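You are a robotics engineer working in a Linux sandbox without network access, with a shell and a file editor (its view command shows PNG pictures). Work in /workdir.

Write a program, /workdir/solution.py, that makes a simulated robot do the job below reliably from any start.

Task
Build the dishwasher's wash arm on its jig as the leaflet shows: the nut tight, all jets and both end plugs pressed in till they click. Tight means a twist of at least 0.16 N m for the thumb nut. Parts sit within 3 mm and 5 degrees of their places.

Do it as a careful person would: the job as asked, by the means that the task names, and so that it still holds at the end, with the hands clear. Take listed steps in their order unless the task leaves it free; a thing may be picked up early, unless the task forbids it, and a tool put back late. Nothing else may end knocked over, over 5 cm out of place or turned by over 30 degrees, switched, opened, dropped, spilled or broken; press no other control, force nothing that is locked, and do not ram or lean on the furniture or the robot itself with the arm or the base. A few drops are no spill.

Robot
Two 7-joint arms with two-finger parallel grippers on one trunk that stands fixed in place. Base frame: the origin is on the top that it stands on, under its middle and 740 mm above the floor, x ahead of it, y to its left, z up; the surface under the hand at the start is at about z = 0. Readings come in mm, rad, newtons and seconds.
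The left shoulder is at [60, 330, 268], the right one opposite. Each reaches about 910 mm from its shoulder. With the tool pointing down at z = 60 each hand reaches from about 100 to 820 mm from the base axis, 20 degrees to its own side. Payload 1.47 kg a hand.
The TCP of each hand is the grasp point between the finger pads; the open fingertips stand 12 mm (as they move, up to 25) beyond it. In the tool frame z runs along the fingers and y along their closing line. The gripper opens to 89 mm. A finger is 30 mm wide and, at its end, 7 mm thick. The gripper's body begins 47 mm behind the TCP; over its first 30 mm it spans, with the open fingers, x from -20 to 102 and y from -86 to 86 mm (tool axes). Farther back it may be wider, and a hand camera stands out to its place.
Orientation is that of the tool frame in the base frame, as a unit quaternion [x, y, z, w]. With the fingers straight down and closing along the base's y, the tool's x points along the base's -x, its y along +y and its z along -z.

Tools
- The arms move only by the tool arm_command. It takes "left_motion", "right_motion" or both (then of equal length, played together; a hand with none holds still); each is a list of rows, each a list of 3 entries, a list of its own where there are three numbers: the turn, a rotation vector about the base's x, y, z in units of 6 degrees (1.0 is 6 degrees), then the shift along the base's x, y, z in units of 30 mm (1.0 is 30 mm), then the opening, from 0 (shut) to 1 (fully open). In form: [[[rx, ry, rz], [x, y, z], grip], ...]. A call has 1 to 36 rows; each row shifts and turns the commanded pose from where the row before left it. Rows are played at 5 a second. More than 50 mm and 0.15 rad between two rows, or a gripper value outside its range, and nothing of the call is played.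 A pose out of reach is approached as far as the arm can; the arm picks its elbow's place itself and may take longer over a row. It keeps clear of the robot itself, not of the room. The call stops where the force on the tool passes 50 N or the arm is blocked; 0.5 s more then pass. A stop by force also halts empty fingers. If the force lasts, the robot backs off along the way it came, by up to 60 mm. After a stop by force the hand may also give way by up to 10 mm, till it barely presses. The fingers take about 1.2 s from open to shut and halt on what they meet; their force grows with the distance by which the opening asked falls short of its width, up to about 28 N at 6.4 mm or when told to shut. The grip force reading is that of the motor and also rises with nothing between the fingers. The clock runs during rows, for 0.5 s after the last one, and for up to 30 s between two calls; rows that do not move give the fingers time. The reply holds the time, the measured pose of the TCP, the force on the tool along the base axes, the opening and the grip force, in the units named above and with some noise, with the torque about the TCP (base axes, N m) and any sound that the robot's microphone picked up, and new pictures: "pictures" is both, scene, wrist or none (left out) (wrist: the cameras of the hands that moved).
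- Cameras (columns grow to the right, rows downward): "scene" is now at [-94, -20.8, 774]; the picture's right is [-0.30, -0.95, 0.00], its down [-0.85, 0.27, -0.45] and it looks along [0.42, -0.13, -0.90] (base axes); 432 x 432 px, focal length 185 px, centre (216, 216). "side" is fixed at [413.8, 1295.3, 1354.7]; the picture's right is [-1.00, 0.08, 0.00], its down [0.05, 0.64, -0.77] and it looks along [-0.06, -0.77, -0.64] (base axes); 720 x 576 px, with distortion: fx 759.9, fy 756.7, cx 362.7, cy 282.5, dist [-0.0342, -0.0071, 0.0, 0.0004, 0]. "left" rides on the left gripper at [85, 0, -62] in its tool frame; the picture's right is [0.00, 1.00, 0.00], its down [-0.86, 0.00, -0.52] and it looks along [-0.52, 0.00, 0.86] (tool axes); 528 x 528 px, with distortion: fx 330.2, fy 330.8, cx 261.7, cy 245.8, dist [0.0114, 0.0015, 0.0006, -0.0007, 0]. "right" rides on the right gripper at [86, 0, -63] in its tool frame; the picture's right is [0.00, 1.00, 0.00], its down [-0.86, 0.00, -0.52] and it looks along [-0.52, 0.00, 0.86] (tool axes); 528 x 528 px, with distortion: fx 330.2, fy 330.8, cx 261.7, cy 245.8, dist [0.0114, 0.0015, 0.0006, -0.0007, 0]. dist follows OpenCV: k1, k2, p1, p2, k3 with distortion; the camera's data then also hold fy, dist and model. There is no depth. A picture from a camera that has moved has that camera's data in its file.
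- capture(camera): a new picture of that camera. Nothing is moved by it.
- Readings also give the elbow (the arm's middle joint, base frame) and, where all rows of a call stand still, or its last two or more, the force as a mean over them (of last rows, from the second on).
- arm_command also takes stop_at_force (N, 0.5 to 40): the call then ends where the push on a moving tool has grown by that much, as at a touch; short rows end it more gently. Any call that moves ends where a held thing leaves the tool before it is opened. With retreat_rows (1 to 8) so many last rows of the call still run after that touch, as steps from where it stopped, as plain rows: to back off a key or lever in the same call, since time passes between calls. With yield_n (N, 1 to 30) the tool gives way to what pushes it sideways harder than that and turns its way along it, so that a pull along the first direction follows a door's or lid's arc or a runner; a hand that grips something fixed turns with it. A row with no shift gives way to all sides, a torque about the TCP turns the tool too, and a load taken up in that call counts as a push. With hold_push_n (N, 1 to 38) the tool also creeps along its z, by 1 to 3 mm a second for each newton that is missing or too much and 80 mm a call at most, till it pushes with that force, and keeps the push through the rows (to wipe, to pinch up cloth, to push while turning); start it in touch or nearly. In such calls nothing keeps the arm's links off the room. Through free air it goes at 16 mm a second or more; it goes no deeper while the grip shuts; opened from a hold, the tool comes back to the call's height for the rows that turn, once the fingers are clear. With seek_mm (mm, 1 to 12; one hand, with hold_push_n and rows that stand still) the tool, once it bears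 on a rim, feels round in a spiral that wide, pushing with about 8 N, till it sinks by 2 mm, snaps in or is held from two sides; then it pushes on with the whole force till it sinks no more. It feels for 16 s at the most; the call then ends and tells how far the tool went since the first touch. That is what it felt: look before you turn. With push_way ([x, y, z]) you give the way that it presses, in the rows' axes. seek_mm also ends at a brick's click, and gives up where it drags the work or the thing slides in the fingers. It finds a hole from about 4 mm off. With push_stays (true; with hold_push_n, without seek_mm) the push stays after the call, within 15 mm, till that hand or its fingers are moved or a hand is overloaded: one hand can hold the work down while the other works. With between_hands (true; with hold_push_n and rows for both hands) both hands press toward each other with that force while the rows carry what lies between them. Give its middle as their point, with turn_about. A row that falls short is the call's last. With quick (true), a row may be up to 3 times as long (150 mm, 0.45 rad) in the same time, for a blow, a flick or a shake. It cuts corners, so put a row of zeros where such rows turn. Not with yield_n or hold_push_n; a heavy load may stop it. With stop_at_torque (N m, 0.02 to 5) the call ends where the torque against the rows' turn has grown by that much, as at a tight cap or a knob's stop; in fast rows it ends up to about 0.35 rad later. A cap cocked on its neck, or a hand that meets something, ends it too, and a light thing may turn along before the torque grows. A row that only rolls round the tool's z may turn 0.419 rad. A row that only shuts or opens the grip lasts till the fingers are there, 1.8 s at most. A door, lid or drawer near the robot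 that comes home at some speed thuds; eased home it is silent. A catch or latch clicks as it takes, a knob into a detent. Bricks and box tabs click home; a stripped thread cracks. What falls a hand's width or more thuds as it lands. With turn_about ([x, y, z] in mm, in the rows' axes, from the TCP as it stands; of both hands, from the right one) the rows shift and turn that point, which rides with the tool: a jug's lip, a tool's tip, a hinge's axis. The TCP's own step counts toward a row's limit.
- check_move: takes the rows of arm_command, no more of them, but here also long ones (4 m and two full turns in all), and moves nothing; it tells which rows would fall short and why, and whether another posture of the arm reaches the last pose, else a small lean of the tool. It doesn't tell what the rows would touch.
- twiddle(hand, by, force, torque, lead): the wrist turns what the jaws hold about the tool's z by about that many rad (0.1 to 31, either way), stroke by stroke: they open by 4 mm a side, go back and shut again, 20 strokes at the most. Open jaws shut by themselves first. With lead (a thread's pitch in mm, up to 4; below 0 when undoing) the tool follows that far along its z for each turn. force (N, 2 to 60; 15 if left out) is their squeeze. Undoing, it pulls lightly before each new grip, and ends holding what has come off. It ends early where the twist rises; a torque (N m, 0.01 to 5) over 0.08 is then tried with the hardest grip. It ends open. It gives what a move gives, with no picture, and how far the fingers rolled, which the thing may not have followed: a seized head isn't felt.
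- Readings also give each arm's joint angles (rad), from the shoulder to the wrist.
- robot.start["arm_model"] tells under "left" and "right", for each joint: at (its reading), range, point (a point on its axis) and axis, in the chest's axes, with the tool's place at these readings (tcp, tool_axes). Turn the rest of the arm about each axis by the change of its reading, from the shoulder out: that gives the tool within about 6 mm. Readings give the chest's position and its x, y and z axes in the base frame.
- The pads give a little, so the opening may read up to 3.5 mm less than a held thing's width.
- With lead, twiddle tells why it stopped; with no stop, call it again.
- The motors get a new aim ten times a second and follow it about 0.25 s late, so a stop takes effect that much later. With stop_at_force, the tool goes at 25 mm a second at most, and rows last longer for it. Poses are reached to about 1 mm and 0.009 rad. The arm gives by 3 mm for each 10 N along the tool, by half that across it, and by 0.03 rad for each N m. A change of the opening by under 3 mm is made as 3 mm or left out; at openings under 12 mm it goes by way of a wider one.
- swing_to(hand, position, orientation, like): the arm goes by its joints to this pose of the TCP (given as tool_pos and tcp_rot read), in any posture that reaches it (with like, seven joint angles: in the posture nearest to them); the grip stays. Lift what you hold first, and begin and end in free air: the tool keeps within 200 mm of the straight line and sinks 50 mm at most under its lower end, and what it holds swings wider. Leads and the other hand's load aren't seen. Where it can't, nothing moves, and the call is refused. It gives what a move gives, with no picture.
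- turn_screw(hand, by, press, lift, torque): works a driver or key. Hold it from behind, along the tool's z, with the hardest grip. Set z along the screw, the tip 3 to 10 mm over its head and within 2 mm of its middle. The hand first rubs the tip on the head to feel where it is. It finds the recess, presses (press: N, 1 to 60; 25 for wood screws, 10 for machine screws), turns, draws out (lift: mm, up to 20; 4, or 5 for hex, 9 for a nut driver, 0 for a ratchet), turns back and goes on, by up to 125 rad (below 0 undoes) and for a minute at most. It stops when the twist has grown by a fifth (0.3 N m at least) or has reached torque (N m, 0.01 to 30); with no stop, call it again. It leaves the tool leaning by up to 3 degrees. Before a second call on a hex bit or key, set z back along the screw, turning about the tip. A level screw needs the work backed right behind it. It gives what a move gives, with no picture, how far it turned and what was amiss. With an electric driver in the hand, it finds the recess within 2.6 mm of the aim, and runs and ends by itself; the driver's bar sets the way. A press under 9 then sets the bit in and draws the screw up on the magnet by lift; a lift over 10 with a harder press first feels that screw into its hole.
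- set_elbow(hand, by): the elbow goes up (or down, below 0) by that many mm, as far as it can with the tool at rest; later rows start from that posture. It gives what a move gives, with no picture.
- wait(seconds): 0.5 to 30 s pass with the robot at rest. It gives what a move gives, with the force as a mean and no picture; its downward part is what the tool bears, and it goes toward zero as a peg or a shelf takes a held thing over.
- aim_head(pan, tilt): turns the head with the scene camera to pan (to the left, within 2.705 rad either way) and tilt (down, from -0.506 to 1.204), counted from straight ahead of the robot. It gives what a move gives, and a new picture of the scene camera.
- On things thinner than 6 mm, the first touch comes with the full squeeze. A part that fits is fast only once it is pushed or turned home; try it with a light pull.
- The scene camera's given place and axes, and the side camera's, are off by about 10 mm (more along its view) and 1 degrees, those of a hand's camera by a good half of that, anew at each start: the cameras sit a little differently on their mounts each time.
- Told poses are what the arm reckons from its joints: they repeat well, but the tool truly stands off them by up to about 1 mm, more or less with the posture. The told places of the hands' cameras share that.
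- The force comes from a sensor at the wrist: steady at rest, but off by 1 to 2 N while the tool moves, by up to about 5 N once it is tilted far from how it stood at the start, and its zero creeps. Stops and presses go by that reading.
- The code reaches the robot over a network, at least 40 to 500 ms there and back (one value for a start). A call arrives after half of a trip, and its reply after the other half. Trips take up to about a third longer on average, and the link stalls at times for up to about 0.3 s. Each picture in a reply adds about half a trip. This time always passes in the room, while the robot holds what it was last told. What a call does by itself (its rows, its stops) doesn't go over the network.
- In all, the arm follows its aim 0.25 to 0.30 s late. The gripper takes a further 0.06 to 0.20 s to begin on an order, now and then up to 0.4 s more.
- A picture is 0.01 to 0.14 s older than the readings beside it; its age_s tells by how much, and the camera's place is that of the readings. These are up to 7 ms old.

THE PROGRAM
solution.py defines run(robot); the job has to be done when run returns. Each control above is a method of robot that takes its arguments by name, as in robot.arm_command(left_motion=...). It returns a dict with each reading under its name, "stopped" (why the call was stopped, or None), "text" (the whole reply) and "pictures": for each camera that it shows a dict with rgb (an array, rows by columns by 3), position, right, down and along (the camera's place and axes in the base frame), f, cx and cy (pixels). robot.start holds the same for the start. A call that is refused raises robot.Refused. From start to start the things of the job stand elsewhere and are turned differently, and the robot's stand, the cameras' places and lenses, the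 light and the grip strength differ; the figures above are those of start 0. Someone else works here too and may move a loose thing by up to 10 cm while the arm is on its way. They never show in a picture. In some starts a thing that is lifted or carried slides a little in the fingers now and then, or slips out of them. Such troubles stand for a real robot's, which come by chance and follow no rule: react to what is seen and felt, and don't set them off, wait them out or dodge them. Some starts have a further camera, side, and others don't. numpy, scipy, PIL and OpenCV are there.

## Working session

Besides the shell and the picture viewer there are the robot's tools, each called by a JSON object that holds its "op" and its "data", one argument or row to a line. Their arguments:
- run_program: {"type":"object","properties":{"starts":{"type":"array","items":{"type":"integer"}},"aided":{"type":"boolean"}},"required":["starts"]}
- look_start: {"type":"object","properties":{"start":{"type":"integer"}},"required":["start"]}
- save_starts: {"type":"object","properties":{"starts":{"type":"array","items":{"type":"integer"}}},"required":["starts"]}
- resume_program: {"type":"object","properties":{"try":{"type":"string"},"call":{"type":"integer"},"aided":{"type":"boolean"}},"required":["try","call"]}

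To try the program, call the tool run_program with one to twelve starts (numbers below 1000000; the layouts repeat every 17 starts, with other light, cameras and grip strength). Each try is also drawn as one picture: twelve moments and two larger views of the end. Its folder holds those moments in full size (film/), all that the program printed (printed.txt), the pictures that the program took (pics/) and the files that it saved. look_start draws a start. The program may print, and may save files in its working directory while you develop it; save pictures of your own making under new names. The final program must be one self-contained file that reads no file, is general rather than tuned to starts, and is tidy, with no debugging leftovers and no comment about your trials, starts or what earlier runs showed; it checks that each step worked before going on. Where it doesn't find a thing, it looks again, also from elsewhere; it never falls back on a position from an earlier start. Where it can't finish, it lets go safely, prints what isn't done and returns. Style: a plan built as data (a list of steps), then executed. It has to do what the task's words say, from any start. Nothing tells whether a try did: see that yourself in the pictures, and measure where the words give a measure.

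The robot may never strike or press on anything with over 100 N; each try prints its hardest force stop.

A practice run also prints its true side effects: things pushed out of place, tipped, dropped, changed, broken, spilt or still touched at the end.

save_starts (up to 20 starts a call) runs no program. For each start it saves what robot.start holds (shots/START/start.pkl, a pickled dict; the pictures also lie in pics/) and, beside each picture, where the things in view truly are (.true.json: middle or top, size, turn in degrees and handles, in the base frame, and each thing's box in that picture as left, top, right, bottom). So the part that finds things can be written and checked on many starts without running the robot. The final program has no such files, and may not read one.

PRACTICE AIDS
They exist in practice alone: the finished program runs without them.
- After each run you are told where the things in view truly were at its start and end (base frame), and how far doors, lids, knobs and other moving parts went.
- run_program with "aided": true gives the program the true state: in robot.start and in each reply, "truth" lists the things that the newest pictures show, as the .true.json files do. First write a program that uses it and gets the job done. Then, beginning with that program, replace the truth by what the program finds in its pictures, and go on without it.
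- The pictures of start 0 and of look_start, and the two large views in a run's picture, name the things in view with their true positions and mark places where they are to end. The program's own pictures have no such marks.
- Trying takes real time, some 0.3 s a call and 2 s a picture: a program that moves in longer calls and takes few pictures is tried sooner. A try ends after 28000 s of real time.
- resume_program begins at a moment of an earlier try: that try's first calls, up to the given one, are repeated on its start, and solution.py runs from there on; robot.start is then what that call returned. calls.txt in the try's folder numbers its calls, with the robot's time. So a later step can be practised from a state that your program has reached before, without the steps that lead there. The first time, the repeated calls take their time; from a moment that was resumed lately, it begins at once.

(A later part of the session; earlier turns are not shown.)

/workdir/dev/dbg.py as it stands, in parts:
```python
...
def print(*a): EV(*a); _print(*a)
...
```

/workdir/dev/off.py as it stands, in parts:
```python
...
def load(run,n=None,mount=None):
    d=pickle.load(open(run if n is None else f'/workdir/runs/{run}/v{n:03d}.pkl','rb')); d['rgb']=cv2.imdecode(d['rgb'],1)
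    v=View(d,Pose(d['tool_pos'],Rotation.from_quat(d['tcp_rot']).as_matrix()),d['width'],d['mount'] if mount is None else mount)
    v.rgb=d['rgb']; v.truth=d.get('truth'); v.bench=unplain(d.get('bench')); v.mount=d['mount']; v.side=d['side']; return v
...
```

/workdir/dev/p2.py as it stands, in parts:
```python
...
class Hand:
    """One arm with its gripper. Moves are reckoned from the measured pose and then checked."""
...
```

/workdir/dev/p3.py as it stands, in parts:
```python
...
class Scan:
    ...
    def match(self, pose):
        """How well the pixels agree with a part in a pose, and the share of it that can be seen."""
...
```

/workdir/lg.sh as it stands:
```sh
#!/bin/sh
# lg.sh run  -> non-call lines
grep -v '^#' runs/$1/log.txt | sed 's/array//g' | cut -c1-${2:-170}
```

```bash
cd /workdir; grep -n -A48 "== blue jet at 112" runs/016_start27/log.txt | cut -c1-230
```

```text
157:== blue jet at 112 mm cpu 13
158-#161 395.0 r arm_c n7  p[ 336.1 -467.3  135.3] a[179.8  -0.1  -0. ] F[ 0.2  0.3 -0.1] w30.7 j[-0.5 -0.4  0.   2.7  0.   0.8 -0.5]
159-#162 capture camera=right
160-found blue jet 1 0.92[ 336.9 -468.3   16. ]
161-sight blue jet [ 336.9 -468.3   16. ] ax[0. 0. 1.] d[ 0.3 -0.4  0. ] err[-0.1 -0.3  0. ] tilt0 yaw-90.0
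162-#163 396.7 r arm_c n3  p[ 337.1 -469.    71.6] a[-179.7   -0.1   -0.1] F[ 0.3  0.1 -0.1] w30.7 j[-0.5 -0.2  0.   2.8  0.   0.6 -0.5]
163-#164 397.8 r arm_c n2  p[ 337.1 -468.9   71.6] a[-179.7   -0.1   -0.1] F[ 0.3  0.2 -0.1] w30.7 j[-0.5 -0.2  0.   2.8  0.   0.6 -0.5]
164-#165 398.9 r arm_c n2  p[ 337.4 -467.8   69.9] a[179.8   0.1   0.3] F[ 0.3  0.1 -0.1] w30.7 j[-0.5 -0.2  0.   2.8 -0.   0.6 -0.5]
165-#166 400.0 r arm_c n2  p[ 336.6 -468.1   71.2] a[179.8  -0.1  -0.1] F[ 0.1  0.3 -0.2] w30.7 j[-0.5 -0.2  0.   2.8  0.   0.6 -0.5]
166-#167 402.5 r arm_c n9 stop_at_force=6 p[ 336.9 -467.9   42.8] a[179.8  -0.1  -0.1] F[ 0.2  0.4 -0.2] w30.7 j[-0.5 -0.1  0.   2.8  0.   0.4 -0.5]
167-#168 404.6 r arm_c n3  p[ 336.9 -467.9   42.8] a[179.8  -0.1  -0.1] F[ 0.1  0.3 -0.2] w17.2 j[-0.5 -0.1  0.   2.8  0.   0.4 -0.5]
168-#169 405.9 r arm_c n3  p[ 336.8 -468.    83.4] a[179.8  -0.1  -0.1] F[ 0.1  0.3 -0.1] w17.2 j[-0.5 -0.3  0.   2.8  0.   0.6 -0.5]
169-#171 411.2 r arm_c n21  p[329.6 -89.2 112.5] a[90.4  0.2 -0. ] F[ 0.3  0.1 -0.1] w17.2 j[-0.4 -0.4  1.2  2.6  0.5  0.8  1.9]
170-#172 412.4 r arm_c n2  p[329.7 -88.7 106. ] a[90.4  0.1  0.1] F[ 0.2  0.4 -0.2] w17.2 j[-0.4 -0.4  1.2  2.6  0.5  0.8  1.9]
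171-#173 413.5 r arm_c n2  p[329.7 -88.7 106. ] a[90.4  0.2 -0. ] F[ 0.1  0.2 -0.1] w17.2 j[-0.4 -0.4  1.2  2.6  0.5  0.8  1.9]
172-#174 414.6 r arm_c n2  p[330.8 -89.3 105.8] a[90.4  0.2 -0. ] F[ 0.2  0.3 -0.2] w17.2 j[-0.4 -0.4  1.2  2.6  0.5  0.8  1.9]
173-#175 415.7 r arm_c n2  p[330.8 -89.4 105.7] a[89.9 -0.4  0.2] F[ 0.   0.4 -0.1] w17.2 j[-0.4 -0.4  1.2  2.6  0.5  0.8  1.9]
174-#176 416.8 r arm_c n2  p[329.8 -88.9 105.9] a[89.8  0.2  0. ] F[0.1 0.2 0.1] w17.2 j[-0.4 -0.4  1.2  2.6  0.5  0.8  1.9]
175-#177 418.9 r arm_c n9 stop_at_force=5 p[330.4 -88.8  97.8] a[90.4 -0.  -0.3] F[ 0.4  1.9 -0.7] w17.2 j[-0.5 -0.4  1.2  2.6  0.5  0.7  1.9] stopped in row 7 (right hand): the force on the tool changed by as much as was asked
176-#178 419.9 r arm_c n2  p[329.  -89.6 113.4] a[89.8  0.2  0.1] F[ 0.1  0.5 -0.2] w17.2 j[-0.4 -0.4  1.1  2.6  0.5  0.8  1.9]
177-!! blue jet at 112 mm: the blue jet did not go into its hole
178-#179 421.1 r arm_c n2  p[329.1 -89.6 113.4] a[89.8  0.2  0.1] F[ 0.3  0.4 -0.2] w17.2 j[-0.4 -0.4  1.1  2.6  0.5  0.8  1.9]
179-#181 443.3 r arm_c n10  p[ 212.4 -226.4   82.2] a[88.5 -0.1  0.9] F[ 0.1  0.3 -0.1] w17.2 j[ 0.9 -1.  -0.5  3.2 -0.5  1.   2.5] the right forearm leant on something, up to 89 N hardest press of base, trunk or arm so far: 58 N 
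180-!! blue jet at 112 mm: the right hand was stopped: stopped in row 10 (right hand): the arm was blocked (forearm on something outside); the commanded pose is now the measured one
181-#182 444.4 r arm_c n2  p[ 212.3 -226.4   82.2] a[88.5 -0.3  0.9] F[0.2 0.5 0. ] w17.2 j[ 0.9 -1.  -0.5  3.2 -0.5  1.   2.5] the right forearm leant on something, up to 6 N hardest press of base, trunk or arm so far: 58 N stops
182-#184 464.2 r arm_c n5  p[ 212.4 -223.3   74.2] a[88.2 -0.3  1.3] F[ 0.1  0.2 -0.1] w17.2 j[ 1.  -0.9 -0.6  3.2 -0.6  1.   2.6] the right forearm leant on something, up to 47 N hardest press of base, trunk or arm so far: 58 N s
183-!! blue jet at 112 mm: the right hand was stopped: stopped in row 5 (right hand): the arm was blocked (forearm on something outside); the commanded pose is now the measured one
184-#185 466.1 r arm_c n2  p[ 211.2 -227.1   77.3] a[88.1 -1.7  1.3] F[ 0.   0.4 -0.1] w17.2 j[ 0.9 -0.9 -0.5  3.1 -0.5  1.   2.6] the right forearm leant on something, up to 54 N hardest press of base, trunk or arm so far: 58 N s
185-!! blue jet at 112 mm: the right hand was stopped: stopped in row 2 (right hand): the arm was blocked (forearm on something outside); the commanded pose is now the measured one
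186-#186 467.2 r arm_c n2  p[ 211.1 -227.3   83. ] a[88.1 -1.7  1.3] F[0.3 0.5 0. ] w17.2 j[ 1.  -1.  -0.5  3.1 -0.5  1.   2.6] hardest press of base, trunk or arm so far: 58 N stops so far: 3
187-#188 486.3 r arm_c n5  p[ 211.1 -219.4   61.9] a[88.1 -1.7  1.3] F[ 0.1  0.4 -0.3] w17.2 j[ 1.  -0.8 -0.5  3.2 -0.5  0.8  2.6] hardest press of base, trunk or arm so far: 58 N stops so far: 3
188-!! refused swing_to it found no way there; nothing moved
189-#189 489.2 r arm_c n11 stop_at_force=3 p[ 211.7 -219.3   36.7] a[88.1 -1.7  1.3] F[0.2 0.5 0.8] w17.2 j[ 1.1 -0.7 -0.8  3.2 -0.8  0.7  2.7] hardest press of base, trunk or arm so far: 58 N stops so far: 3 stopped in row 11 (ri
190-#190 490.9 r arm_c n3  p[ 211.7 -219.3   36.7] a[88.1 -1.7  1.3] F[0.3 0.3 0. ] w29.0 j[ 1.1 -0.7 -0.8  3.2 -0.8  0.7  2.7] hardest press of base, trunk or arm so far: 58 N stops so far: 3
191-#191 492.9 r arm_c n3  p[ 210.6 -222.1   71.2] a[88.6 -2.4  0.8] F[ 0.2  0.5 -0.1] w29.0 j[ 1.  -0.9 -0.6  3.1 -0.6  0.9  2.6] the right forearm leant on something, up to 42 N hardest press of base, trunk or arm so far: 58 N s
192-!! blue jet at 112 mm: the right hand was stopped: stopped in row 3 (right hand): the arm was blocked (forearm on something outside); the commanded pose is now the measured one
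193-#192 494.4 r arm_c n3  p[ 210.5 -222.2   71.1] a[88.6 -2.4  0.8] F[ 0.2  0.3 -0.1] w39.9 j[ 1.  -0.9 -0.6  3.1 -0.6  0.9  2.6] hardest press of base, trunk or arm so far: 58 N stops so far: 4
194-#193 496.3 r arm_c n3  p[ 210.2 -224.1   82.5] a[88.4 -2.9  0.8] F[0.1 0.2 0. ] w39.9 j[ 1.  -0.9 -0.5  3.1 -0.5  1.   2.6] the right forearm leant on something, up to 34 N hardest press of base, trunk or arm so far: 58 N stop
195-!! blue jet at 112 mm: the right hand was stopped: stopped in row 2 (right hand): the arm was blocked (forearm on something outside); the commanded pose is now the measured one
196-#194 497.6 r arm_c n3  p[ 210.2 -224.1   82.6] a[88.4 -2.9  0.8] F[0.1 0.3 0. ] w39.9 j[ 1.  -0.9 -0.5  3.1 -0.5  1.   2.6] hardest press of base, trunk or arm so far: 58 N stops so far: 5
197-#195 499.5 r arm_c n3  p[ 210.9 -227.    98.8] a[88.3 -3.7  0.4] F[ 0.1  0.2 -0.1] w39.9 j[ 0.9 -1.  -0.4  3.1 -0.4  1.1  2.5] the right forearm leant on something, up to 63 N hardest press of base, trunk or arm so far: 61 N s
198-!! blue jet at 112 mm: the right hand was stopped: stopped in row 3 (right hand): the arm was blocked (forearm on something outside); the commanded pose is now the measured one
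199-#196 500.8 r arm_c n3  p[ 210.9 -227.    98.7] a[88.3 -3.7  0.4] F[ 0.3  0.3 -0.1] w39.9 j[ 0.9 -1.  -0.4  3.1 -0.4  1.1  2.5] hardest press of base, trunk or arm so far: 61 N stops so far: 6
200-#197 502.8 r arm_c n3  p[ 210.7 -230.2  122.1] a[88.5 -4.8  0.2] F[0.1 0.5 0.1] w39.9 j[ 0.9 -1.  -0.3  3.1 -0.3  1.2  2.5] the right forearm leant on something, up to 64 N hardest press of base, trunk or arm so far: 64 N stop
201-!! blue jet at 112 mm: the right hand was stopped: stopped in row 3 (right hand): the arm was blocked (forearm on something outside); the commanded pose is now the measured one
202-#199 506.3 r arm_c n13  p[ 479.5 -500.5  340.7] a[89.8  0.2  0. ] F[0.1 0.2 0.1] w39.9 j[ 1.1 -0.4 -1.2  1.8 -0.4  1.5  1.5] hardest press of base, trunk or arm so far: 64 N stops so far: 7
203-#200 508.5 r swing n0  p[ 479.6 -500.5  340.5] a[89.8  0.  -0.2] F[ 0.1  0.3 -0.1] w39.9 j[-0.  -0.1 -0.3  1.8 -0.   1.4  1.2] hardest press of base, trunk or arm so far: 64 N stops so far: 7
204-!! Not done: blue jet at 112 mm, blue jet at 77 mm, blue jet at 42 mm, blue jet at -42 mm, blue jet at -77 mm, blue jet at -112 mm, orange jet at 152 mm, orange jet at -152 mm, end plug at 190 mm, end plug at -190 mm
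```

```bash
cd /workdir && cat > dev/elb.py <<'E'
import re,glob,sys,numpy as np
from scipy.spatial.transform import Rotation as R
def elbow(j):
    M=R.from_euler('ZYZ',j[:3]); E=np.array([60,-330,268])+M.apply([52.5,0,293]); F=E+(M*R.from_euler('Y',-j[3])).apply([77.5,0,0]); return E,F
rows=[]
for f in glob.glob(f'runs/{sys.argv[1]}/log.txt'):
    step=''
    for l in open(f):
        if l.startswith('=='): step=l[3:20]
        m=re.match(r'#(\d+) \S+ r .* p\[(.*?)\] a\[(.*?)\].* j\[(.*?)\]',l)
        if m:
            p,a,j=[np.array(x.split(),float) for x in m.groups()[1:]]
            E,F=elbow(j); rows.append((min(E[1],F[1]),f[5:16],m[1],step.strip(),p.round(),a.round(),j[:4],E.round(),F.round(),'LEANT' if 'leant' in l else ''))
rows.sort(key=lambda r:r[0]); seen=set()
for r in rows:
    k=(r[1],r[3],r[-1])
    if k not in seen and len(seen)<int(sys.argv[2]): seen.add(k); print(*r[1:])
E
python3 dev/elb.py '01[256]*' 22; python3 - <<'E'
import pickle,numpy as np
d=pickle.load(open('/workdir/shots/0/start.pkl','rb')); 
for k,v in d['arm_model']['right'].items(): print(k,v)
E
```

```text
016_start34 522 end plug at 190 m [ 100. -100.  156.] [18.  5. -0.] [ 1.2 -0.9  0.3  2.9] [ -26. -509.  489.] [ -27. -572.  445.] 
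012_start25 347  [ 350. -249.  298.] [ -0. -15.  -0.] [ 1.4 -0.7 -0.9  2.2] [  73. -498.  513.] [  27. -553.  543.] 
016_start27 186 blue jet at 112 m [ 211. -227.   83.] [88. -2.  1.] [ 1.  -1.  -0.5  3.1] [ -39. -530.  465.] [ -91. -543.  410.] 
016_start35 229 blue jet at 112 m [ 266. -306.   84.] [89.  2. -0.] [ 0.8 -1.1 -0.9  3.1] [ -82. -535.  430.] [-143. -511.  389.] LEANT
016_start27 197 blue jet at 112 m [ 211. -230.  122.] [88. -5.  0.] [ 0.9 -1.  -0.3  3.1] [ -64. -512.  469.] [-109. -531.  408.] LEANT
012_start26 359  [ 369. -337.  180.] [-176.   -6.    1.] [ 0.9 -0.9 -0.8  2.7] [ -39. -515.  479.] [-113. -528.  461.] LEANT
016_start35 230 blue jet at 112 m [ 266. -306.   84.] [90.  2. -0.] [ 0.8 -1.  -0.9  3.1] [ -70. -523.  454.] [-134. -501.  415.] 
012_start17 417  [ 301. -201.  301.] [  0. -15.   0.] [ 1.2 -0.6 -0.6  2.3] [  41. -462.  534.] [ -11. -514.  558.] 
012_start20 342  [ 301. -200.  300.] [ -0. -15.  -0.] [ 1.1 -0.6 -0.5  2.3] [  25. -455.  536.] [ -29. -506.  558.] 
016_start35 295 blue jet at 42 mm [ 321. -166.  142.] [-89.  -8.   0.] [ 1.  -0.6 -0.5  2.8] [  12. -451.  536.] [ -54. -489.  521.] 
012_start19 270  [ 429. -562.   43.] [90. -0.  0.] [-1.6  0.4  1.   2.3] [ 100. -471.  527.] [  57. -467.  591.] 
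016_start33 130 measure the wash [ 358. -181.  211.] [180. -10.   0.] [ 0.8 -0.6 -0.2  2.6] [ -18. -425.  539.] [ -81. -471.  535.] 
015_start4/ 140 measure the wash [ 359. -180.  211.] [180. -10.   0.] [ 0.8 -0.6 -0.2  2.6] [ -18. -425.  539.] [ -81. -471.  535.] 
016_start30 120 measure the wash [ 358. -180.  211.] [-180.  -10.    0.] [ 0.8 -0.6 -0.2  2.7] [ -18. -425.  539.] [ -81. -470.  527.] 
016_start34 151 measure the wash [ 358. -181.  212.] [180. -10.   0.] [ 0.8 -0.6 -0.2  2.7] [ -18. -425.  539.] [ -81. -470.  527.] 
012_start23 328  [ 351. -251.  300.] [  0. -15.   0.] [ 0.9 -0.5 -0.5  2.2] [  18. -424.  547.] [ -40. -461.  583.] 
016_start27 137 measure the wash [ 359. -181.  212.] [-180.  -10.    0.] [ 0.7 -0.6 -0.2  2.6] [ -27. -417.  539.] [ -94. -456.  535.] 
012_start21 364  [ 299. -200.  300.] [ -0. -15.   0.] [ 0.8 -0.5 -0.3  2.3] [   4. -410.  549.] [ -56. -450.  576.] 
012_start26 345  [ 381. -426.  118.] [90. -0.  0.] [ 0.7 -0.5 -1.   2.6] [   0. -438.  539.] [ -75. -428.  557.] 
015_start15 175 measure the wash [ 409. -230.  211.] [180. -10.  -0.] [ 0.6 -0.5 -0.3  2.6] [ -11. -397.  549.] [ -84. -423.  554.] 
016_start36 129 measure the wash [ 408. -231.  211.] [-180.  -10.    0.] [ 0.6 -0.5 -0.3  2.6] [ -11. -397.  549.] [ -84. -423.  554.] 
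016_start29 178 measure the wash [ 408. -230.  211.] [180. -10.  -0.] [ 0.6 -0.5 -0.3  2.6] [ -11. -397.  549.] [ -84. -423.  554.] 
at [-1.20061, -0.62867, -0.03368, 2.27696, -0.0199, 1.49313, 1.91445]
range [[-3.05433, 3.05433], [-2.02458, 2.05949], [-3.05433, 3.05433], [-0.05236, 3.15905], [-3.05433, 3.05433], [-1.65806, 3.10669], [-3.05433, 3.05433]]
point [[60.0, -330.0, 0.0], [60.0, -330.0, 0.0], [-2.3, -169.4, 237.0], [11.4, -209.6, 267.9], [127.3, -537.2, 318.5], [127.3, -537.2, 318.5], [152.9, -608.7, 221.5]]
axis [[0.0, 0.0, 1.0], [0.9322, 0.3618, 0.0], [-0.2128, 0.5482, 0.8088], [0.9416, 0.3362, 0.0198], [0.3367, -0.9384, -0.0777], [0.9413, 0.3377, 0.0001], [0.0, 0.0002, -1.0]]
slides [False, False, False, False, False, False, False]
tcp [152.9, -608.7, 71.7]
tool_axes [[-1.0, -0.0008, 0.0], [-0.0008, 1.0, 0.0002], [0.0, 0.0002, -1.0]]
```

```bash
cd /workdir && grep -n -A22 "== blue jet at 112" runs/016_start35/log.txt | cut -c1-200 | tail -12;  ls runs/016_start27/film
```

```text
206-#208 457.1 r arm_c n8 stop_at_force=5 p[379.3 -86.1  97.5] a[90.5  0.   0.3] F[ 1.2  0.4 -0.3] w17.1 j[ 0.2 -0.   0.4  2.5  0.   0.7  2.2] stopped in row 6 (right hand): the force on the tool chan
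207-#209 458.1 r arm_c n2  p[377.4 -87.9 113.1] a[90.5 -0.2 -0.1] F[0.5 0.3 0.1] w17.1 j[ 0.2 -0.1  0.4  2.5  0.   0.7  2.2]
208-!! blue jet at 112 mm: the blue jet did not go into its hole
209-#210 459.2 r arm_c n2  p[377.5 -87.9 112.9] a[90.5 -0.2 -0.1] F[0.4 0.2 0. ] w17.1 j[ 0.2 -0.1  0.4  2.5  0.   0.7  2.2]
210-#212 465.9 r arm_c n21  p[ 260.1 -359.    61.1] a[90.5 -0.2 -0.1] F[0.2 0.2 0.2] w17.1 j[-0.3 -0.7  0.2  3.2  0.2  0.7  1.3]
211-#213 468.8 r arm_c n11 stop_at_force=3 p[ 260.7 -358.8   53.8] a[90.5 -0.2 -0.1] F[0.6 0.6 0. ] w17.1 j[-0.4 -0.7  0.4  3.2  0.4  0.7  1.2]
212-#214 470.5 r arm_c n3  p[ 260.7 -358.8   53.7] a[90.5 -0.2 -0.1] F[0.6 0.4 0.2] w29.1 j[-0.4 -0.7  0.4  3.2  0.4  0.7  1.2]
213-#215 471.8 r arm_c n3  p[ 260.5 -359.   100. ] a[90.5 -0.2 -0.1] F[ 0.5  0.3 -0.2] w29.1 j[-0.4 -0.9  0.4  3.1  0.4  0.9  1.2]
214-#216 473.4 r arm_c n3  p[ 260.5 -359.   100. ] a[90.5 -0.2 -0.1] F[ 0.7  0.4 -0.1] w39.9 j[-0.4 -0.9  0.4  3.1  0.4  0.9  1.2]
215-#217 474.5 r arm_c n2  p[ 259.9 -359.8  134.6] a[90.5 -0.2 -0.2] F[0.4 0.2 0.1] w39.9 j[-0.4 -1.   0.3  3.   0.3  1.1  1.2]
216-#221 477.9 r arm_c n4  p[ 260.6 -358.4  128.9] a[90.   0.5  0.2] F[0.3 0.2 0.3] w31.2 j[-0.4 -1.   0.3  3.   0.3  1.1  1.2]
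217-#222 479.1 r swing n0  p[ 260.4 -358.7  128.6] a[89.9  0.6  0.2] F[0.2 0.2 0.3] w31.2 j[-0.2 -0.9  0.   3.   0.   1.   1.4]
00_0s.png
01_21s.png
02_39s.png
03_62s.png
04_79s.png
05_95s.png
06_114s.png
07_137s.png
08_161s.png
09_365s.png
10_439s.png
11_509s.png
```

```bash
cd /workdir && grep -A62 "== end plug at 190" runs/016_start34/log.txt | sed 's/ j\[[^]]*\]//; s/stopped in row/S/; s/(right hand): the force on the tool changed by as much as was asked//' | cut -c1-200
```

```text
== end plug at 190 mm cpu 26
#333 697.0 r arm_c n36  p[436.5  33.2 118.9] a[-3.1 -0.2 -0.1] F[-1.  -0.3  0.3] w35.6
#334 698.0 r arm_c n1  p[436.3  33.1 119. ] a[-3.2 -0.2 -0.1] F[-1.  -0.3  0.4] w35.6
#335 capture camera=right
found end plug 1 0.92[451.   31.8  10.4]
sight end plug [451.   31.8  10.4] ax[-1.   0.1  0. ] d[-0.1 -0.2  0. ] err[-0.5 -0.9  0.4] tilt90 yaw-94.0
#336 699.9 r arm_c n3  p[433.4  33.1  54.5] a[-3.7  0.3  0.1] F[-0.5 -0.1  0.6] w35.6
#337 701.1 r arm_c n2  p[434.5  32.7  54.8] a[-3.7  0.3  0.1] F[-0.7 -0.1  0. ] w35.6
#338 703.5 r arm_c n8 stop_at_force=6 p[433.9  32.8  27.3] a[-3.7  0.3  0.1] F[-0.7 -0.2  0.4] w35.6
#339 705.4 r arm_c n3  p[433.8  32.9  27.3] a[-3.7  0.1  0. ] F[-0.7  0.3  0.3] w20.5
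#340 706.8 r arm_c n3  p[433.6  33.2  73.3] a[-3.7  0.1  0. ] F[-1.   0.2  0.1] w20.5
#342 711.4 r arm_c n17  p[327.7  44.6  67.8] a[-89.2  -0.2   0. ] F[-0.8 -0.1  0.4] w20.5
#343 712.6 r arm_c n2  p[328.3  24.6  67.7] a[-89.8   0.2  -0.1] F[-0.8  0.   0.2] w20.5
#344 713.7 r arm_c n2  p[328.3  24.6  67.7] a[-89.8   0.2  -0. ] F[-0.6  0.3 -0.1] w20.5
#345 714.9 r arm_c n2  p[327.8  23.5  67.6] a[-89.4  -0.2   0.1] F[-0.6  0.   0.4] w20.5
#346 717.1 r arm_c n9 stop_at_force=5 p[328.1  16.2  68.3] a[-89.   -0.7   0.2] F[-0.2  0.9  0.3] w20.5 S 7 
#347 725.9 r arm_c n3 hold_push_n=10 seek_mm=4 p[329.9  11.3  70.8] a[-89.2  -2.2   2. ] F[-1.   1.6 -2.1] w20.5 the right tool went since the first touch: [1.6, -4.1, 2.3] S 3 (right hand): it sank a
#348 728.9 r arm_c n10 stop_at_force=30.0 p[329.9   8.7  72.7] a[-88.3  -4.2   2.8] F[-0.6  0.3 -1.5] w20.5 S 10 
#349 730.7 r arm_c n3  p[329.9   8.7  72.7] a[-88.3  -4.2   2.8] F[-1.  -0.2  0.5] w32.0
#350 732.1 r arm_c n3  p[329.1   8.7 127.3] a[-88.3  -4.2   2.8] F[-0.6 -0.5 -0.4] w32.0
#351 733.8 r arm_c n3  p[329.2   8.8 127.3] a[-88.3  -4.2   2.8] F[-0.8 -0.5  0.1] w0.0
#353 735.9 r arm_c n5  p[328.2  50.2  67.4] a[-89.5   0.2  -0. ] F[-0.9 -0.1 -0.2] w0.0
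#354 738.5 r arm_c n11 stop_at_force=5 p[328.   30.6  68.1] a[-89.4  -0.2   0.2] F[-0.6  0.2 -0.2] w0.0 S 9 
#355 741.5 r arm_c n10 stop_at_force=30.0 p[326.2  29.3  72.2] a[-88.2  -2.5   0.8] F[-1.3  1.1 -0.6] w0.0 S 10 
#356 742.7 r arm_c n2  p[327.7  48.9  66.6] a[-89.6   0.1  -0.2] F[-0.7 -0.6  0.2] w0.0
!! end plug at 190 mm: the end plug did not click in
#357 744.6 r arm_c n3  p[327.9  48.8  66.7] a[-89.6   0.1  -0.1] F[-0.7 -0.6  0.4] w40.0
#358 746.0 r arm_c n3  p[327.8  49.4 134.2] a[-89.6   0.1  -0.1] F[-0.7 -0.5  0. ] w40.0
#360 751.1 r arm_c n16  p[333.9 -13.1 207.3] a[169.8 -18.1  -0.1] F[-0.3 -0.5  0.3] w88.9
#361 752.1 r swing n0  p[333.9 -13.1 207.3] a[169.8 -18.1  -0.1] F[-0.3 -0.3  0.2] w88.9
#362 capture camera=right
found end plug 1 0.83[319.8  -0.7  10.4]
sight end plug [319.8  -0.7  10.4] ax[-0.2  1.  -0. ] d[ -8.3  10.6 -40.6] err[-12.1   4.7 -40.6] tilt88 yaw-178.0
#364 754.7 r arm_c n5  p[329.8   1.8 139.3] a[172.2  -8.2   0.1] F[-0.8 -0.7  0.3] w88.9
#365 capture camera=right
#367 759.9 r arm_c n19  p[315.1  14.8 139.6] a[-67.8  -7.9  -0. ] F[-0.5 -0.7  0.4] w88.9
#368 capture camera=right
found end plug 2
sight end plug None
#370 762.4 r arm_c n5  p[326.   -4.8 207.1] a[-70. -18.   0.] F[-0.6 -0.1  0.5] w88.9
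#371 capture camera=right
found end plug 1 0.90[335.1 -15.8  10.4]
sight end plug [335.1 -15.8  10.4] ax[0. 1. 0.] d[  7.   -4.5 -40.6] err[  4.1 -10.3 -40.6] tilt88 yaw-178.0
#373 767.7 r arm_c n19  p[345.1 -12.3 140.1] a[168.9  -8.   -0.3] F[-0.9 -0.2  0.2] w88.9
#374 769.1 r swing n0  p[345.1 -12.5 139.9] a[168.9  -8.   -0.3] F[-0.7 -0.7 -0.1] w88.9
#375 capture camera=right
#377 774.3 r arm_c n19  p[331.9  -0.6 140. ] a[-70.8  -8.1   0.3] F[-1.2 -0.4  0.1] w88.9
#378 capture camera=right
found end plug 2 0.57[334.2 -22.8  10.4]
sight end plug None
#380 780.0 r arm_c n20  p[376.8 -84.8 206.4] a[158.8 -17.9  -0.4] F[-1.1 -0.1  0. ] w88.9
#381 781.3 r swing n0  p[376.6 -84.6 206.6] a[158.8 -17.9  -0.3] F[-0.8  0.1  0.5] w88.9
#382 capture camera=right
found end plug 1 0.85[309.6  13.5  10.4]
sight end plug [309.6  13.5  10.4] ax[0. 1. 0.] d[-18.5  24.8 -40.6] err[-21.2  19.  -40.6] tilt88 yaw-178.0
#384 784.0 r arm_c n6  p[320.5  16.6 139. ] a[174.4  -8.1  -0.2] F[-1.1 -0.4  0.4] w88.9
#385 785.3 r swing n0  p[320.7  16.5 139.2] a[174.4  -8.1  -0.2] F[-1.  -0.5  0.2] w88.9
#386 capture camera=right
#388 790.3 r arm_c n18  p[305.9  28.8 139.2] a[-65.7  -8.1  -0.1] F[-1.1 -0.5  0.2] w88.9
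#389 capture camera=right
found end plug 2
sight end plug None
#391 794.2 r arm_c n12  p[368.8  36.7 155.5] a[-129.9    5.1   -0.1] F[-1.3 -0.1  0.2] w88.9
```

```bash
cd /workdir && grep -E "^#(346|347|348|354|355) " runs/016_start34/log.txt | sed 's/ j\[[^]]*\]//' | cut -c1-420; echo; for s in 28 30 31 32 33; do awk '/== end plug at 190/{f=1} f' runs/016_start$s/log.txt | grep -E -B1 "stop_at_force=(5|30)|seek" | grep -v '^--' | sed 's/ j\[[^]]*\]//; s/stopped in row/S/; s/(right hand): the force on the tool changed by as much as was asked//; s/ r arm_c//; s/hardest.*so far: [0-9]*//' | cut -c1-200; echo; done
```

```text
#346 717.1 r arm_c n9 stop_at_force=5 p[328.1  16.2  68.3] a[-89.   -0.7   0.2] F[-0.2  0.9  0.3] w20.5 stopped in row 7 (right hand): the force on the tool changed by as much as was asked
#347 725.9 r arm_c n3 hold_push_n=10 seek_mm=4 p[329.9  11.3  70.8] a[-89.2  -2.2   2. ] F[-1.   1.6 -2.1] w20.5 the right tool went since the first touch: [1.6, -4.1, 2.3] stopped in row 3 (right hand): it sank and bears again, or is held from two sides
#348 728.9 r arm_c n10 stop_at_force=30.0 p[329.9   8.7  72.7] a[-88.3  -4.2   2.8] F[-0.6  0.3 -1.5] w20.5 stopped in row 10 (right hand): the force on the tool changed by as much as was asked
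#354 738.5 r arm_c n11 stop_at_force=5 p[328.   30.6  68.1] a[-89.4  -0.2   0.2] F[-0.6  0.2 -0.2] w0.0 stopped in row 9 (right hand): the force on the tool changed by as much as was asked
#355 741.5 r arm_c n10 stop_at_force=30.0 p[326.2  29.3  72.2] a[-88.2  -2.5   0.8] F[-1.3  1.1 -0.6] w0.0 stopped in row 10 (right hand): the force on the tool changed by as much as was asked

#341 643.5 n2  p[379.9 -24.4  68.2] a[-89.7  -0.2   0. ] F[-0.1  0.2 -0.2] w20.3
#342 645.8 n10 stop_at_force=5 p[379.9 -35.2  67.8] a[-89.7  -0.1  -0.1] F[ 0.  -1.  -0.5] w20.3 S 9 
#343 648.6 n11 stop_at_force=30.0 p[379.8 -42.7  69.9] a[-89.2  -1.3   0.3] F[-1.  18.9 -3.5] w20.3 heard: snap
#361 674.8 n2  p[ 380.9 -474.4   67.3] a[90.  -0.1  0.1] F[ 0.   0.3 -0.6] w20.3
#362 676.9 n9 stop_at_force=5 p[ 381.1 -465.    67.2] a[90.   0.1  0.2] F[ 0.1  2.3 -0.5] w20.3 S 8 
#363 680.0 n12 stop_at_force=30.0 p[ 381.3 -456.9   67.9] a[89.3 -0.9 -0.6] F[ -0.8 -27.4  -4.9] w20.3 heard: snap

#302 618.0 n2  p[331.8  25.   67.3] a[-90.5  -0.1   0.2] F[-0.1  0.3 -0.1] w20.4
#303 620.2 n9 stop_at_force=5 p[332.3  15.   68.1] a[-90.5  -0.    0.2] F[ 0.1 -1.  -0.2] w20.4 S 8 
#304 623.1 n11 stop_at_force=30.0 p[331.7   6.8  70.6] a[-89.8  -1.3   0.7] F[ 0.  20.  -4.9] w20.4 heard: snap
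#320 650.8 n2  p[ 329.3 -424.8   68.6] a[89.4  0.2  0.1] F[-0.2  0.  -0.2] w20.4
#321 652.9 n10 stop_at_force=5 p[ 330.  -415.5   68.6] a[89.4  0.2  0.1] F[-0.4  1.5 -0.1] w20.4 S 7 
#322 655.7 n12 stop_at_force=30.0 p[ 330.3 -406.9   68.5] a[89.4 -0.2 -0.2] F[ 0.   0.3 -0.1] w20.4 heard: snap S 11 

#315 702.5 n2  p[378.3 -25.9  67.9] a[-89.   -0.1  -0.1] F[ 0.  -0.2 -0.5] w20.5
#316 704.9 n9 stop_at_force=5 p[378.8 -35.8  67.9] a[-89.2  -0.   -0.2] F[ 0.1 -1.3 -0.6] w20.5 S 8 
#317 707.9 n11 stop_at_force=30.0 p[378.4 -43.2  69.6] a[-88.5  -1.2   0.3] F[ 0.1 19.5 -5.2] w20.1 heard: snap
#332 731.6 n2  p[ 383.9 -475.8   67.3] a[-89.2  -0.1   0.1] F[-0.2 -0.5 -0.4] w20.5
#333 733.7 n9 stop_at_force=5 p[ 384.6 -468.8   67.2] a[-89.2  -0.1   0.1] F[ 0.  -1.8 -0.5] w20.5 S 6 
#334 741.4 n3 hold_push_n=10 seek_mm=4 p[ 379.8 -461.9   67.8] a[-89.4   0.4   0.4] F[-0.4 -1.3  0. ] w20.5 the right tool went since the first touch: [-4.5, 6.9, 0.3] S 3 (right hand): it sank and be
#335 744.2 n9 stop_at_force=30.0 p[ 380.5 -456.6   68.2] a[-90.2   1.1   0.6] F[ -1.4 -27.7  -3.9] w20.5 heard: snap

#333 656.4 n2  p[378.9 -24.9  67.4] a[-89.8  -0.2   0. ] F[0.  0.  0.1] w20.4
#334 658.4 n9 stop_at_force=5 p[378.9 -33.7  67.6] a[-89.6  -0.3   0.2] F[ 0.5  1.4 -0.1] w20.4 S 7 
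#335 661.5 n12 stop_at_force=30.0 p[378.8 -42.4  69.1] a[-89.   -1.1   0.5] F[ 2.3 22.9 -6.2] w20.4 heard: snap
#354 688.0 n2  p[ 382.4 -474.    69.1] a[-89.7  -0.    0. ] F[0.1 0.  0. ] w20.4
#355 690.2 n9 stop_at_force=5 p[ 382.2 -465.1   67.6] a[-89.7  -0.1   0.1] F[0.1 1.5 0.1] w20.4 S 8 
#356 693.4 n12 stop_at_force=30.0 p[ 382.  -456.4   68.5] a[-90.2   1.2   0.1] F[-0.1 -1.2  0. ] w20.4 heard: snap S 12 

#315 613.8 n2  p[331.5  25.2  68.2] a[-90.6   0.   -0.2] F[ 0.3 -0.4  0.1] w20.3
#316 616.0 n10 stop_at_force=5 p[331.7  15.7  69.1] a[-90.6  -0.4  -0.1] F[ 0.1  0.7 -0.1] w20.3 S 8 
#317 619.0 n12 stop_at_force=30.0 p[330.7   6.9  70.9] a[-90.   -1.3   0.2] F[ 0.3 21.8 -4.9] w20.3 heard: snap
#332 639.5 n2  p[ 326.7 -425.2   68. ] a[-90.6   0.   -0.2] F[ 0.3 -0.8  0. ] w20.0
#333 641.4 n10 stop_at_force=5 p[ 328.2 -417.2   68.1] a[-90.6   0.   -0.2] F[ 1.2 -2.  -1. ] w20.0 S 7 
#334 649.7 n3 hold_push_n=10 seek_mm=4 p[ 327.6 -409.9   70.5] a[-91.3   3.1   2.6] F[ 2.  -1.3 -1.8] w20.0 the right tool went since the first touch: [-1.0, 5.0, 2.3] S 3 (right hand): it sank and be
#335 652.2 n9 stop_at_force=30.0 p[ 327.4 -404.4   69.9] a[-91.8   3.9   2.5] F[ 1.2 -2.1 -1.4] w20.3 heard: snap S 9 
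```

```bash
cd /workdir
cat > lc.sh <<'E'
#!/bin/sh
# lc.sh RUN PATTERN N [width] -> N lines of the log from the pattern on, condensed
grep -m1 -A$3 "$2" runs/$1/log.txt | sed 's/ j\[[^]]*\]//; s/stopped in row/S/; s/(\(right\|left\) hand): the force on the tool changed by as much as was asked//; s/ arm_c//; s/hardest.*so far: [0-9]*//; s/stop_at_force/saf/; s/  */ /g' | cut -c1-${4:-150}
E
chmod +x lc.sh; ./lc.sh 016_start29 "blue jet slipped" 75 | grep -v "^#[0-9]* [0-9.]* r n2 \|swing\|capture"; echo; for s in 35 36; do ./lg.sh 016_start$s | grep -A14 "blue jet slipped" | cut -c1-150;  grep -B1 "blue jet slipped" runs/016_start$s/log.txt | head -1 | cut -c1-250; done
```

```text
!! blue jet at -112 mm: the blue jet slipped out
#302 583.6 r n3 p[ 447. -561. 82.8] a[89.8 0.2 -0.1] F[-0.1 0.3 1.2] w40.0
#303 584.8 r n3 p[ 446.7 -560.7 134.9] a[89.8 0.2 -0.1] F[-0.1 0.5 1. ] w40.0
#305 587.4 r n6 p[ 447. -567.4 207.3] a[ 89.3 -17.9 0. ] F[-0.1 0.5 1. ] w88.9
found blue jet 1 0.92[ 367.6 -562. 24.5]
sight blue jet [ 367.6 -562. 24.5] ax[-1. 0.2 0. ] d[-79.4 -1.5 -31.7] err[-1.3 -0.2 -0.5] tilt90 yaw-104.0
#308 589.6 r n6 p[ 363.9 -571.9 152.9] a[82.8 -8.1 -0.3] F[-0.3 0.6 1.1] w88.9
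#311 594.0 r n18 p[ 374.1 -556.5 152.9] a[-157.1 -8. 0.2] F[-0.3 0.6 1.2] w88.9
found blue jet 2 0.90[ 368.5 -561.2 24.5]
sight blue jet [ 368.5 -561.2 24.5] ax[-1. 0.2 0. ] d[0.9 0.8 0. ] err[-0.4 0.5 -0.5] tilt90 yaw-104.0
#317 599.9 r n8 p[ 362. -560.3 134.3] a[167. -0.2 -0.1] F[-0.3 0.7 1.2] w30.7
found blue jet 1 0.93[ 368.1 -561.3 24.5]
sight blue jet [ 368.1 -561.3 24.5] ax[-1. 0.3 0. ] d[-0.4 -0.1 0. ] err[-0.8 0.6 -0.5] tilt90 yaw-104.0
#319 601.4 r n3 p[ 362. -559.5 71.3] a[164. 0. -0.1] F[-0.3 0.3 1.1] w30.7
#320 603.8 r n9 saf=6 p[ 362.3 -559.5 43.5] a[164. 0. -0.1] F[-0.1 0.6 1.3] w30.7
#321 605.6 r n3 p[ 362.3 -559.5 43.5] a[164. 0. -0.1] F[-0.2 0.7 1.3] w17.2
#324 613.0 r n24 p[338.4 47.4 52.3] a[-126.7 0. 0.3] F[-0.3 0.5 1.2] w17.2
#326 617.2 r n11 saf=3 p[338.3 47.2 27.4] a[-126.6 -0.2 0.4] F[-0.3 0.7 1.9] w17.2 S 10 
#327 618.8 r n3 p[338.3 47.2 27.4] a[-126.6 -0.2 0.4] F[-0.3 0.5 1.2] w28.9
#328 620.0 r n3 p[338.6 47.5 95.3] a[-126.6 -0.2 0.4] F[-0.2 0.5 1.1] w28.9
#332 623.1 r n11 p[280.9 -29.5 74.2] a[-126.2 -59.7 0.3] F[-0.3 0.5 1.1] w31.7
found blue jet 1 0.90[335.7 50.4 16. ]
sight blue jet [335.7 50.4 16. ] ax[ 0. -0. -1.] d[-6.3 -1.7 7.5] err[-3.3 -1.6 4. ] tilt90 yaw-37.0
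!! blue jet at -112 mm: the blue jet has moved
#334 625.0 r n3 p[281.1 -29.4 74.1] a[-126.2 -59.7 0.3] F[-0.3 0.6 1. ] w39.5
#335 626.1 r n3 p[281. -29.9 135.1] a[-126.1 -59.7 0.2] F[-0.5 0.5 1. ] w39.5
#339 628.6 r n6 p[253. 2.5 72.9] a[-150.6 -60. -0.7] F[-0.5 0.5 0.9] w30.7
found blue jet 1 0.85[339.3 55.2 8.5]
sight blue jet [339.3 55.2 8.5] ax[-0.6 -0.8 0. ] d[ 3.5 4.8 -7.5] err[-1.5 0.8 -0.5] tilt90 yaw-37.0
!! blue jet at -112 mm: the blue jet has moved
#341 630.3 r n3 p[253.1 2.6 73. ] a[-150.7 -60.1 -0.7] F[-0.5 0.5 1. ] w39.5
#342 631.5 r n3 p[252.9 2.7 135.1] a[-150.5 -60.1 -0.6] F[-0.6 0.5 0.9] w39.5
#346 634.2 r n7 p[279.8 -26.5 73.4] a[-126.5 -59.8 0.3] F[-0.4 0.6 1.2] w30.7
found blue jet 1 0.85[339.2 55.1 8.5]
sight blue jet [339.2 55.1 8.5] ax[-0.6 -0.8 0. ] d[-0.1 -0.1 0. ] err[-1.6 0.7 -0.5] tilt90 yaw-37.0
#348 635.7 r n3 p[312.5 17.7 41.2] a[-125.3 -60.2 0.2] F[-0.4 0.7 1.2] w30.7
#349 637.8 r n8 saf=6 p[326.2 37.2 27.2] a[-125.4 -60.1 0.2] F[-0.3 0.5 1.1] w30.7
#350 639.6 r n3 p[326.2 37.2 27.2] a[-125.3 -60.2 0.2] F[-0.3 0.5 1.5] w16.9
#351 640.8 r n3 p[326.3 37. 96.9] a[-125.3 -60.2 0.2] F[-0.4 0.6 0.9] w16.9
!! "solution.py", line 1593, in perform
 step.action(self, hand, *step.details)
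 ~~~~~~~~~~~^^^^^^^^^^^^^^^^^^^^^^^^^^^
 File "solution.py", line 1574, in press_in
 self.take(hand, kind)
 ~~~~~~~~~^^^^^^^^^^^^
 File "solution.py", line 1355, in take
 self.turn_over(hand)
 ~~~~~~~~~~~~~~^^^^^^
 File "solution.py", line 1342, in turn_over
 spots = [hand.part.middle] * (floor_under(hand.part) < PLATE_TOP) + self.bench.free_spots(hand.part)
 ~~~~~~~~~~~~~~~~~~~^~~~~~~~~~~~~~~~~~~~~~~~~~~~~~~~~~~~~~
TypeError: can't multiply sequence by non-int of type 'numpy.bool'


!! blue jet at 42 mm: the blue jet slipped out
found blue jet 1 0.66[ 320.8 -176.7   10. ]
sight blue jet [ 320.8 -176.7   10. ] ax[0. 0. 1.] d[-14.6 -18.5 -75.6] err[0.8 1.3 0. ] tilt180 yaw124.0
found blue jet 2 0.74[ 319.9 -176.5   16. ]
sight blue jet [ 319.9 -176.5   16. ] ax[ 0. -0. -1.] d[-1.   0.1  6. ] err[-0.1  1.5  0. ] tilt180 yaw124.0
found blue jet 1 0.90[ 319.3 -176.9   16. ]
sight blue jet [ 319.3 -176.9   16. ] ax[ 0. -0. -1.] d[-0.5 -0.4  0. ] err[-0.7  1.1  0. ] tilt180 yaw124.0
found blue jet 1 0.83[276.7  62.2  16. ]
sight blue jet [276.7  62.2  16. ] ax[ 0. -0. -1.] d[-1.6  1.2  0. ] 
!!  "solution.py", line 1593, in perform
    step.action(self, hand, *step.details)
    ~~~~~~~~~~~^^^^^^^^^^^^^^^^^^^^^^^^^^^
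  File "solution.py", line 1574, in press_in
    self.take(hand, kind)
    ~~~~~~~~~^^^^^^^^^^^^
#285 577.1 r arm_c n19  p[ 335.4 -158.2  111.9] a[90.9 -0.   0. ] F[0.8 0.2 0.1] w0.0 j[ 0.3 -0.3  0.3  2.7  0.1  0.7  2. ] hardest press of base, trunk or arm so far: 282 N stops so far: 1 stopped in row 16 (right hand): the held thing left the tool
!! blue jet at -42 mm: the blue jet slipped out
found blue jet 1 0.90[ 455.4 -383.2    8.5]
sight blue jet [ 455.4 -383.2    8.5] ax[0. 1. 0.] d[ 11.  -91.2 -78.6] err[ 0.4 -1.2 -0.5] tilt90 yaw-1.0
found blue jet 2 0.87[ 455.1 -382.6    8.5]
sight blue jet [ 455.1 -382.6    8.5] ax[0. 1. 0.] d[-0.3  0.6  0. ] err[ 0.1 -0.6 -0.5] tilt90 yaw-1.0
found blue jet 1 0.92[ 455.  -382.9    8.5]
sight blue jet [ 455.  -382.9    8.5] ax[0. 1. 0.] d[-0.1 -0.3  0. ] err[ 0.1 -0.9 -0.5] tilt90 yaw-1.0
found blue jet 1 0.90[340.6  33.    8.5]
sight blue jet [340.6  33.    8.5] ax[-0.6 -0.8 -0. ] d[-1.3  0.6  0. ] err[-0.2 -0.3  0.5] tilt90 yaw143.0
found blue jet 1 0.89[341.3  32.    8.5]
sight blue jet [341.3  32.    8.5] ax[-0.6 -0.8 -0. ] d[-0.2 -0.2  0. ] err[-0.5 -0.4  0.5] tilt90 yaw142.0
!!  "solution.py", line 1593, in perform
    step.action(self, hand, *step.details)
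    ~~~~~~~~~~~^^^^^^^^^^^^^^^^^^^^^^^^^^^
  File "solution.py", line 1574, in press_in
#207 448.5 r arm_c n16  p[ 444.2 -291.8  114.3] a[90.1 -0.3 -0.3] F[0.4 0.  0.2] w0.0 j[-0.3 -0.1  0.4  2.5  0.1  0.7  1.6] stopped in row 12 (right hand): the held thing left the tool
```

```bash
cd /workdir && for s in 27 28 29 30 31 35; do grep -B1 twidd runs/016_start$s/log.txt | sed 's/ j\[[^]]*\]//; s/by=31 force=20 torque=0.25 lead=1.25//; s/ a\[[^]]*\]//; s/(left hand): the force on the tool changed by as much as was asked//;s/  */ /g' | cut -c1-190; done; python3 - <<'E'
import numpy as np
def lean(r,z):
    w=np.array([r-76,z+247-268]); D=np.hypot(*w); a=np.arccos((297.7**2+D*D-351.2**2)/(2*297.7*D)); return -297.7*np.cos(np.arctan2(w[1],w[0])+a),D
for r in (200,234,270,300,330,380,450):
    print(r,[f'{z}:{lean(r,z)[0]:.0f}/{lean(r,z)[1]:.0f}' for z in (27,43,70,100,135,180,220,300,340)])
E
```

```text
#123 167.9 l arm_c n7 stop_at_force=4 p[ 330.2 -200.5 109.4] F[-0.1 -0.2 0.8] w36.0 stopped in row 6 
#124 237.4 l twidd n0 p[ 329.8 -199.7 105.1] F[ 0.3 -0.1 0.2] w53.1 fingers rolled: 17.802 strokes: 7
#125 309.1 l twidd n0 p[ 329.7 -200.6 102.9] F[ 0. -0.3 0.1] w52.1 fingers rolled: 15.708 strokes: 6
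#126 344.9 l twidd n0 p[ 330.1 -199.8 102.2] F[ 0. -0.3 0.3] w52.8 fingers rolled: 3.752 strokes: 4 stopped: the twist at the wrist rose to the torque asked for
#143 198.4 l arm_c n7 stop_at_force=4 p[ 379.9 -248.6 109.9] F[-0.4 -0.5 0.3] w35.1 stopped in row 7 
#144 264.7 l twidd n0 p[ 380.7 -250.5 107.4] F[-0.1 -0.2 -0.4] w52.0 fingers rolled: 18.326 strokes: 7
#145 330.4 l twidd n0 p[ 380.9 -250.4 104.8] F[-0.1 -0.1 -0.3] w52.0 fingers rolled: 15.708 strokes: 6
#146 365.2 l twidd n0 p[ 380.1 -248.9 104.8] F[-0.3 -0.4 -0.1] w52.0 fingers rolled: 3.578 strokes: 4 stopped: the twist at the wrist rose to the torque asked for
#161 217.5 l arm_c n3 stop_at_force=4 p[ 380.1 -249.2 108.7] F[ 0.4 -0.4 0.3] w35.1 stopped in row 2 
#162 283.5 l twidd n0 p[ 379.9 -249.6 105.9] F[ 0.1 -0.5 0. ] w52.0 fingers rolled: 18.326 strokes: 7
#163 347.8 l twidd n0 p[ 379.4 -251.1 104.9] F[ 0.8 -0.2 -0.4] w52.0 fingers rolled: 15.708 strokes: 6
#164 383.5 l twidd n0 p[ 379.8 -249.7 103.8] F[ 0.1 -0.1 -0.4] w52.0 fingers rolled: 3.438 strokes: 4 stopped: the twist at the wrist rose to the torque asked for
#107 152.8 l arm_c n7 stop_at_force=4 p[ 329.6 -199.3 109. ] F[0.3 0. 0.2] w35.7 stopped in row 6 
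#108 218.5 l twidd n0 p[ 330. -200.6 106.2] F[ 0.1 -0.2 0.1] w53.7 fingers rolled: 18.5 strokes: 7
#109 283.7 l twidd n0 p[ 330. -199.5 104.5] F[ 0.1 0.2 -0.2] w53.0 fingers rolled: 15.708 strokes: 6
#110 318.9 l twidd n0 p[ 329.3 -200.5 103.9] F[ 0.2 0.3 -0.2] w52.0 fingers rolled: 3.176 strokes: 4 stopped: the twist at the wrist rose to the torque asked for
#113 190.1 l arm_c n3 stop_at_force=4 p[ 380.5 -248. 109.1] F[-0.5 -0.2 0.8] w36.0 stopped in row 3 
#114 257.1 l twidd n0 p[ 380.5 -249.6 106. ] F[-0.5 0. 0.4] w53.9 fingers rolled: 18.326 strokes: 7
#115 322.2 l twidd n0 p[ 380.7 -250.1 102.9] F[-0.8 -0.1 -0.3] w53.9 fingers rolled: 15.533 strokes: 6
#116 358.3 l twidd n0 p[ 380.3 -249.1 102.4] F[-0.6 -0.5 0. ] w53.9 fingers rolled: 3.613 strokes: 4 stopped: the twist at the wrist rose to the torque asked for
#162 228.5 l arm_c n7 stop_at_force=4 p[ 380. -199.6 109.4] F[ 0.5 -0.8 0.2] w35.1 stopped in row 6 
#163 293.7 l twidd n0 p[ 380.1 -199.9 106.5] F[ 0. -0.3 -0.2] w53.1 fingers rolled: 18.326 strokes: 7
#164 357.9 l twidd n0 p[ 380.7 -201.6 105. ] F[ 0. -0.4 -0.3] w51.9 fingers rolled: 15.708 strokes: 6
#165 392.7 l twidd n0 p[ 380. -200. 104.3] F[-0.1 -0.5 -0.5] w51.9 fingers rolled: 3.194 strokes: 4 stopped: the twist at the wrist rose to the torque asked for
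200 ['27:92/124', '43:124/126', '70:166/133', '100:196/147', '135:215/168', '180:225/202', '220:227/234', '300:219/305', '340:210/342']
234 ['27:42/158', '43:70/160', '70:109/165', '100:142/177', '135:167/195', '180:185/224', '220:192/254', '300:190/321', '340:183/356']
270 ['27:2/194', '43:25/195', '70:60/200', '100:92/209', '135:119/225', '180:142/251', '220:153/278', '300:156/340', '340:152/373']
300 ['27:-27/224', '43:-6/225', '70:25/229', '100:55/238', '135:82/251', '180:106/275', '220:119/300', '300:127/358', '340:124/390']
330 ['27:-52/254', '43:-34/255', '70:-6/259', '100:21/266', '135:48/278', '180:72/300', '220:87/323', '300:97/377', '340:95/408']
380 ['27:-89/304', '43:-75/305', '70:-52/308', '100:-28/314', '135:-5/325', '180:19/343', '220:34/363', '300:47/413', '340:46/441']
450 ['27:-136/374', '43:-125/375', '70:-107/377', '100:-89/382', '135:-70/391', '180:-50/406', '220:-36/424', '300:-23/467', '340:-24/492']
```

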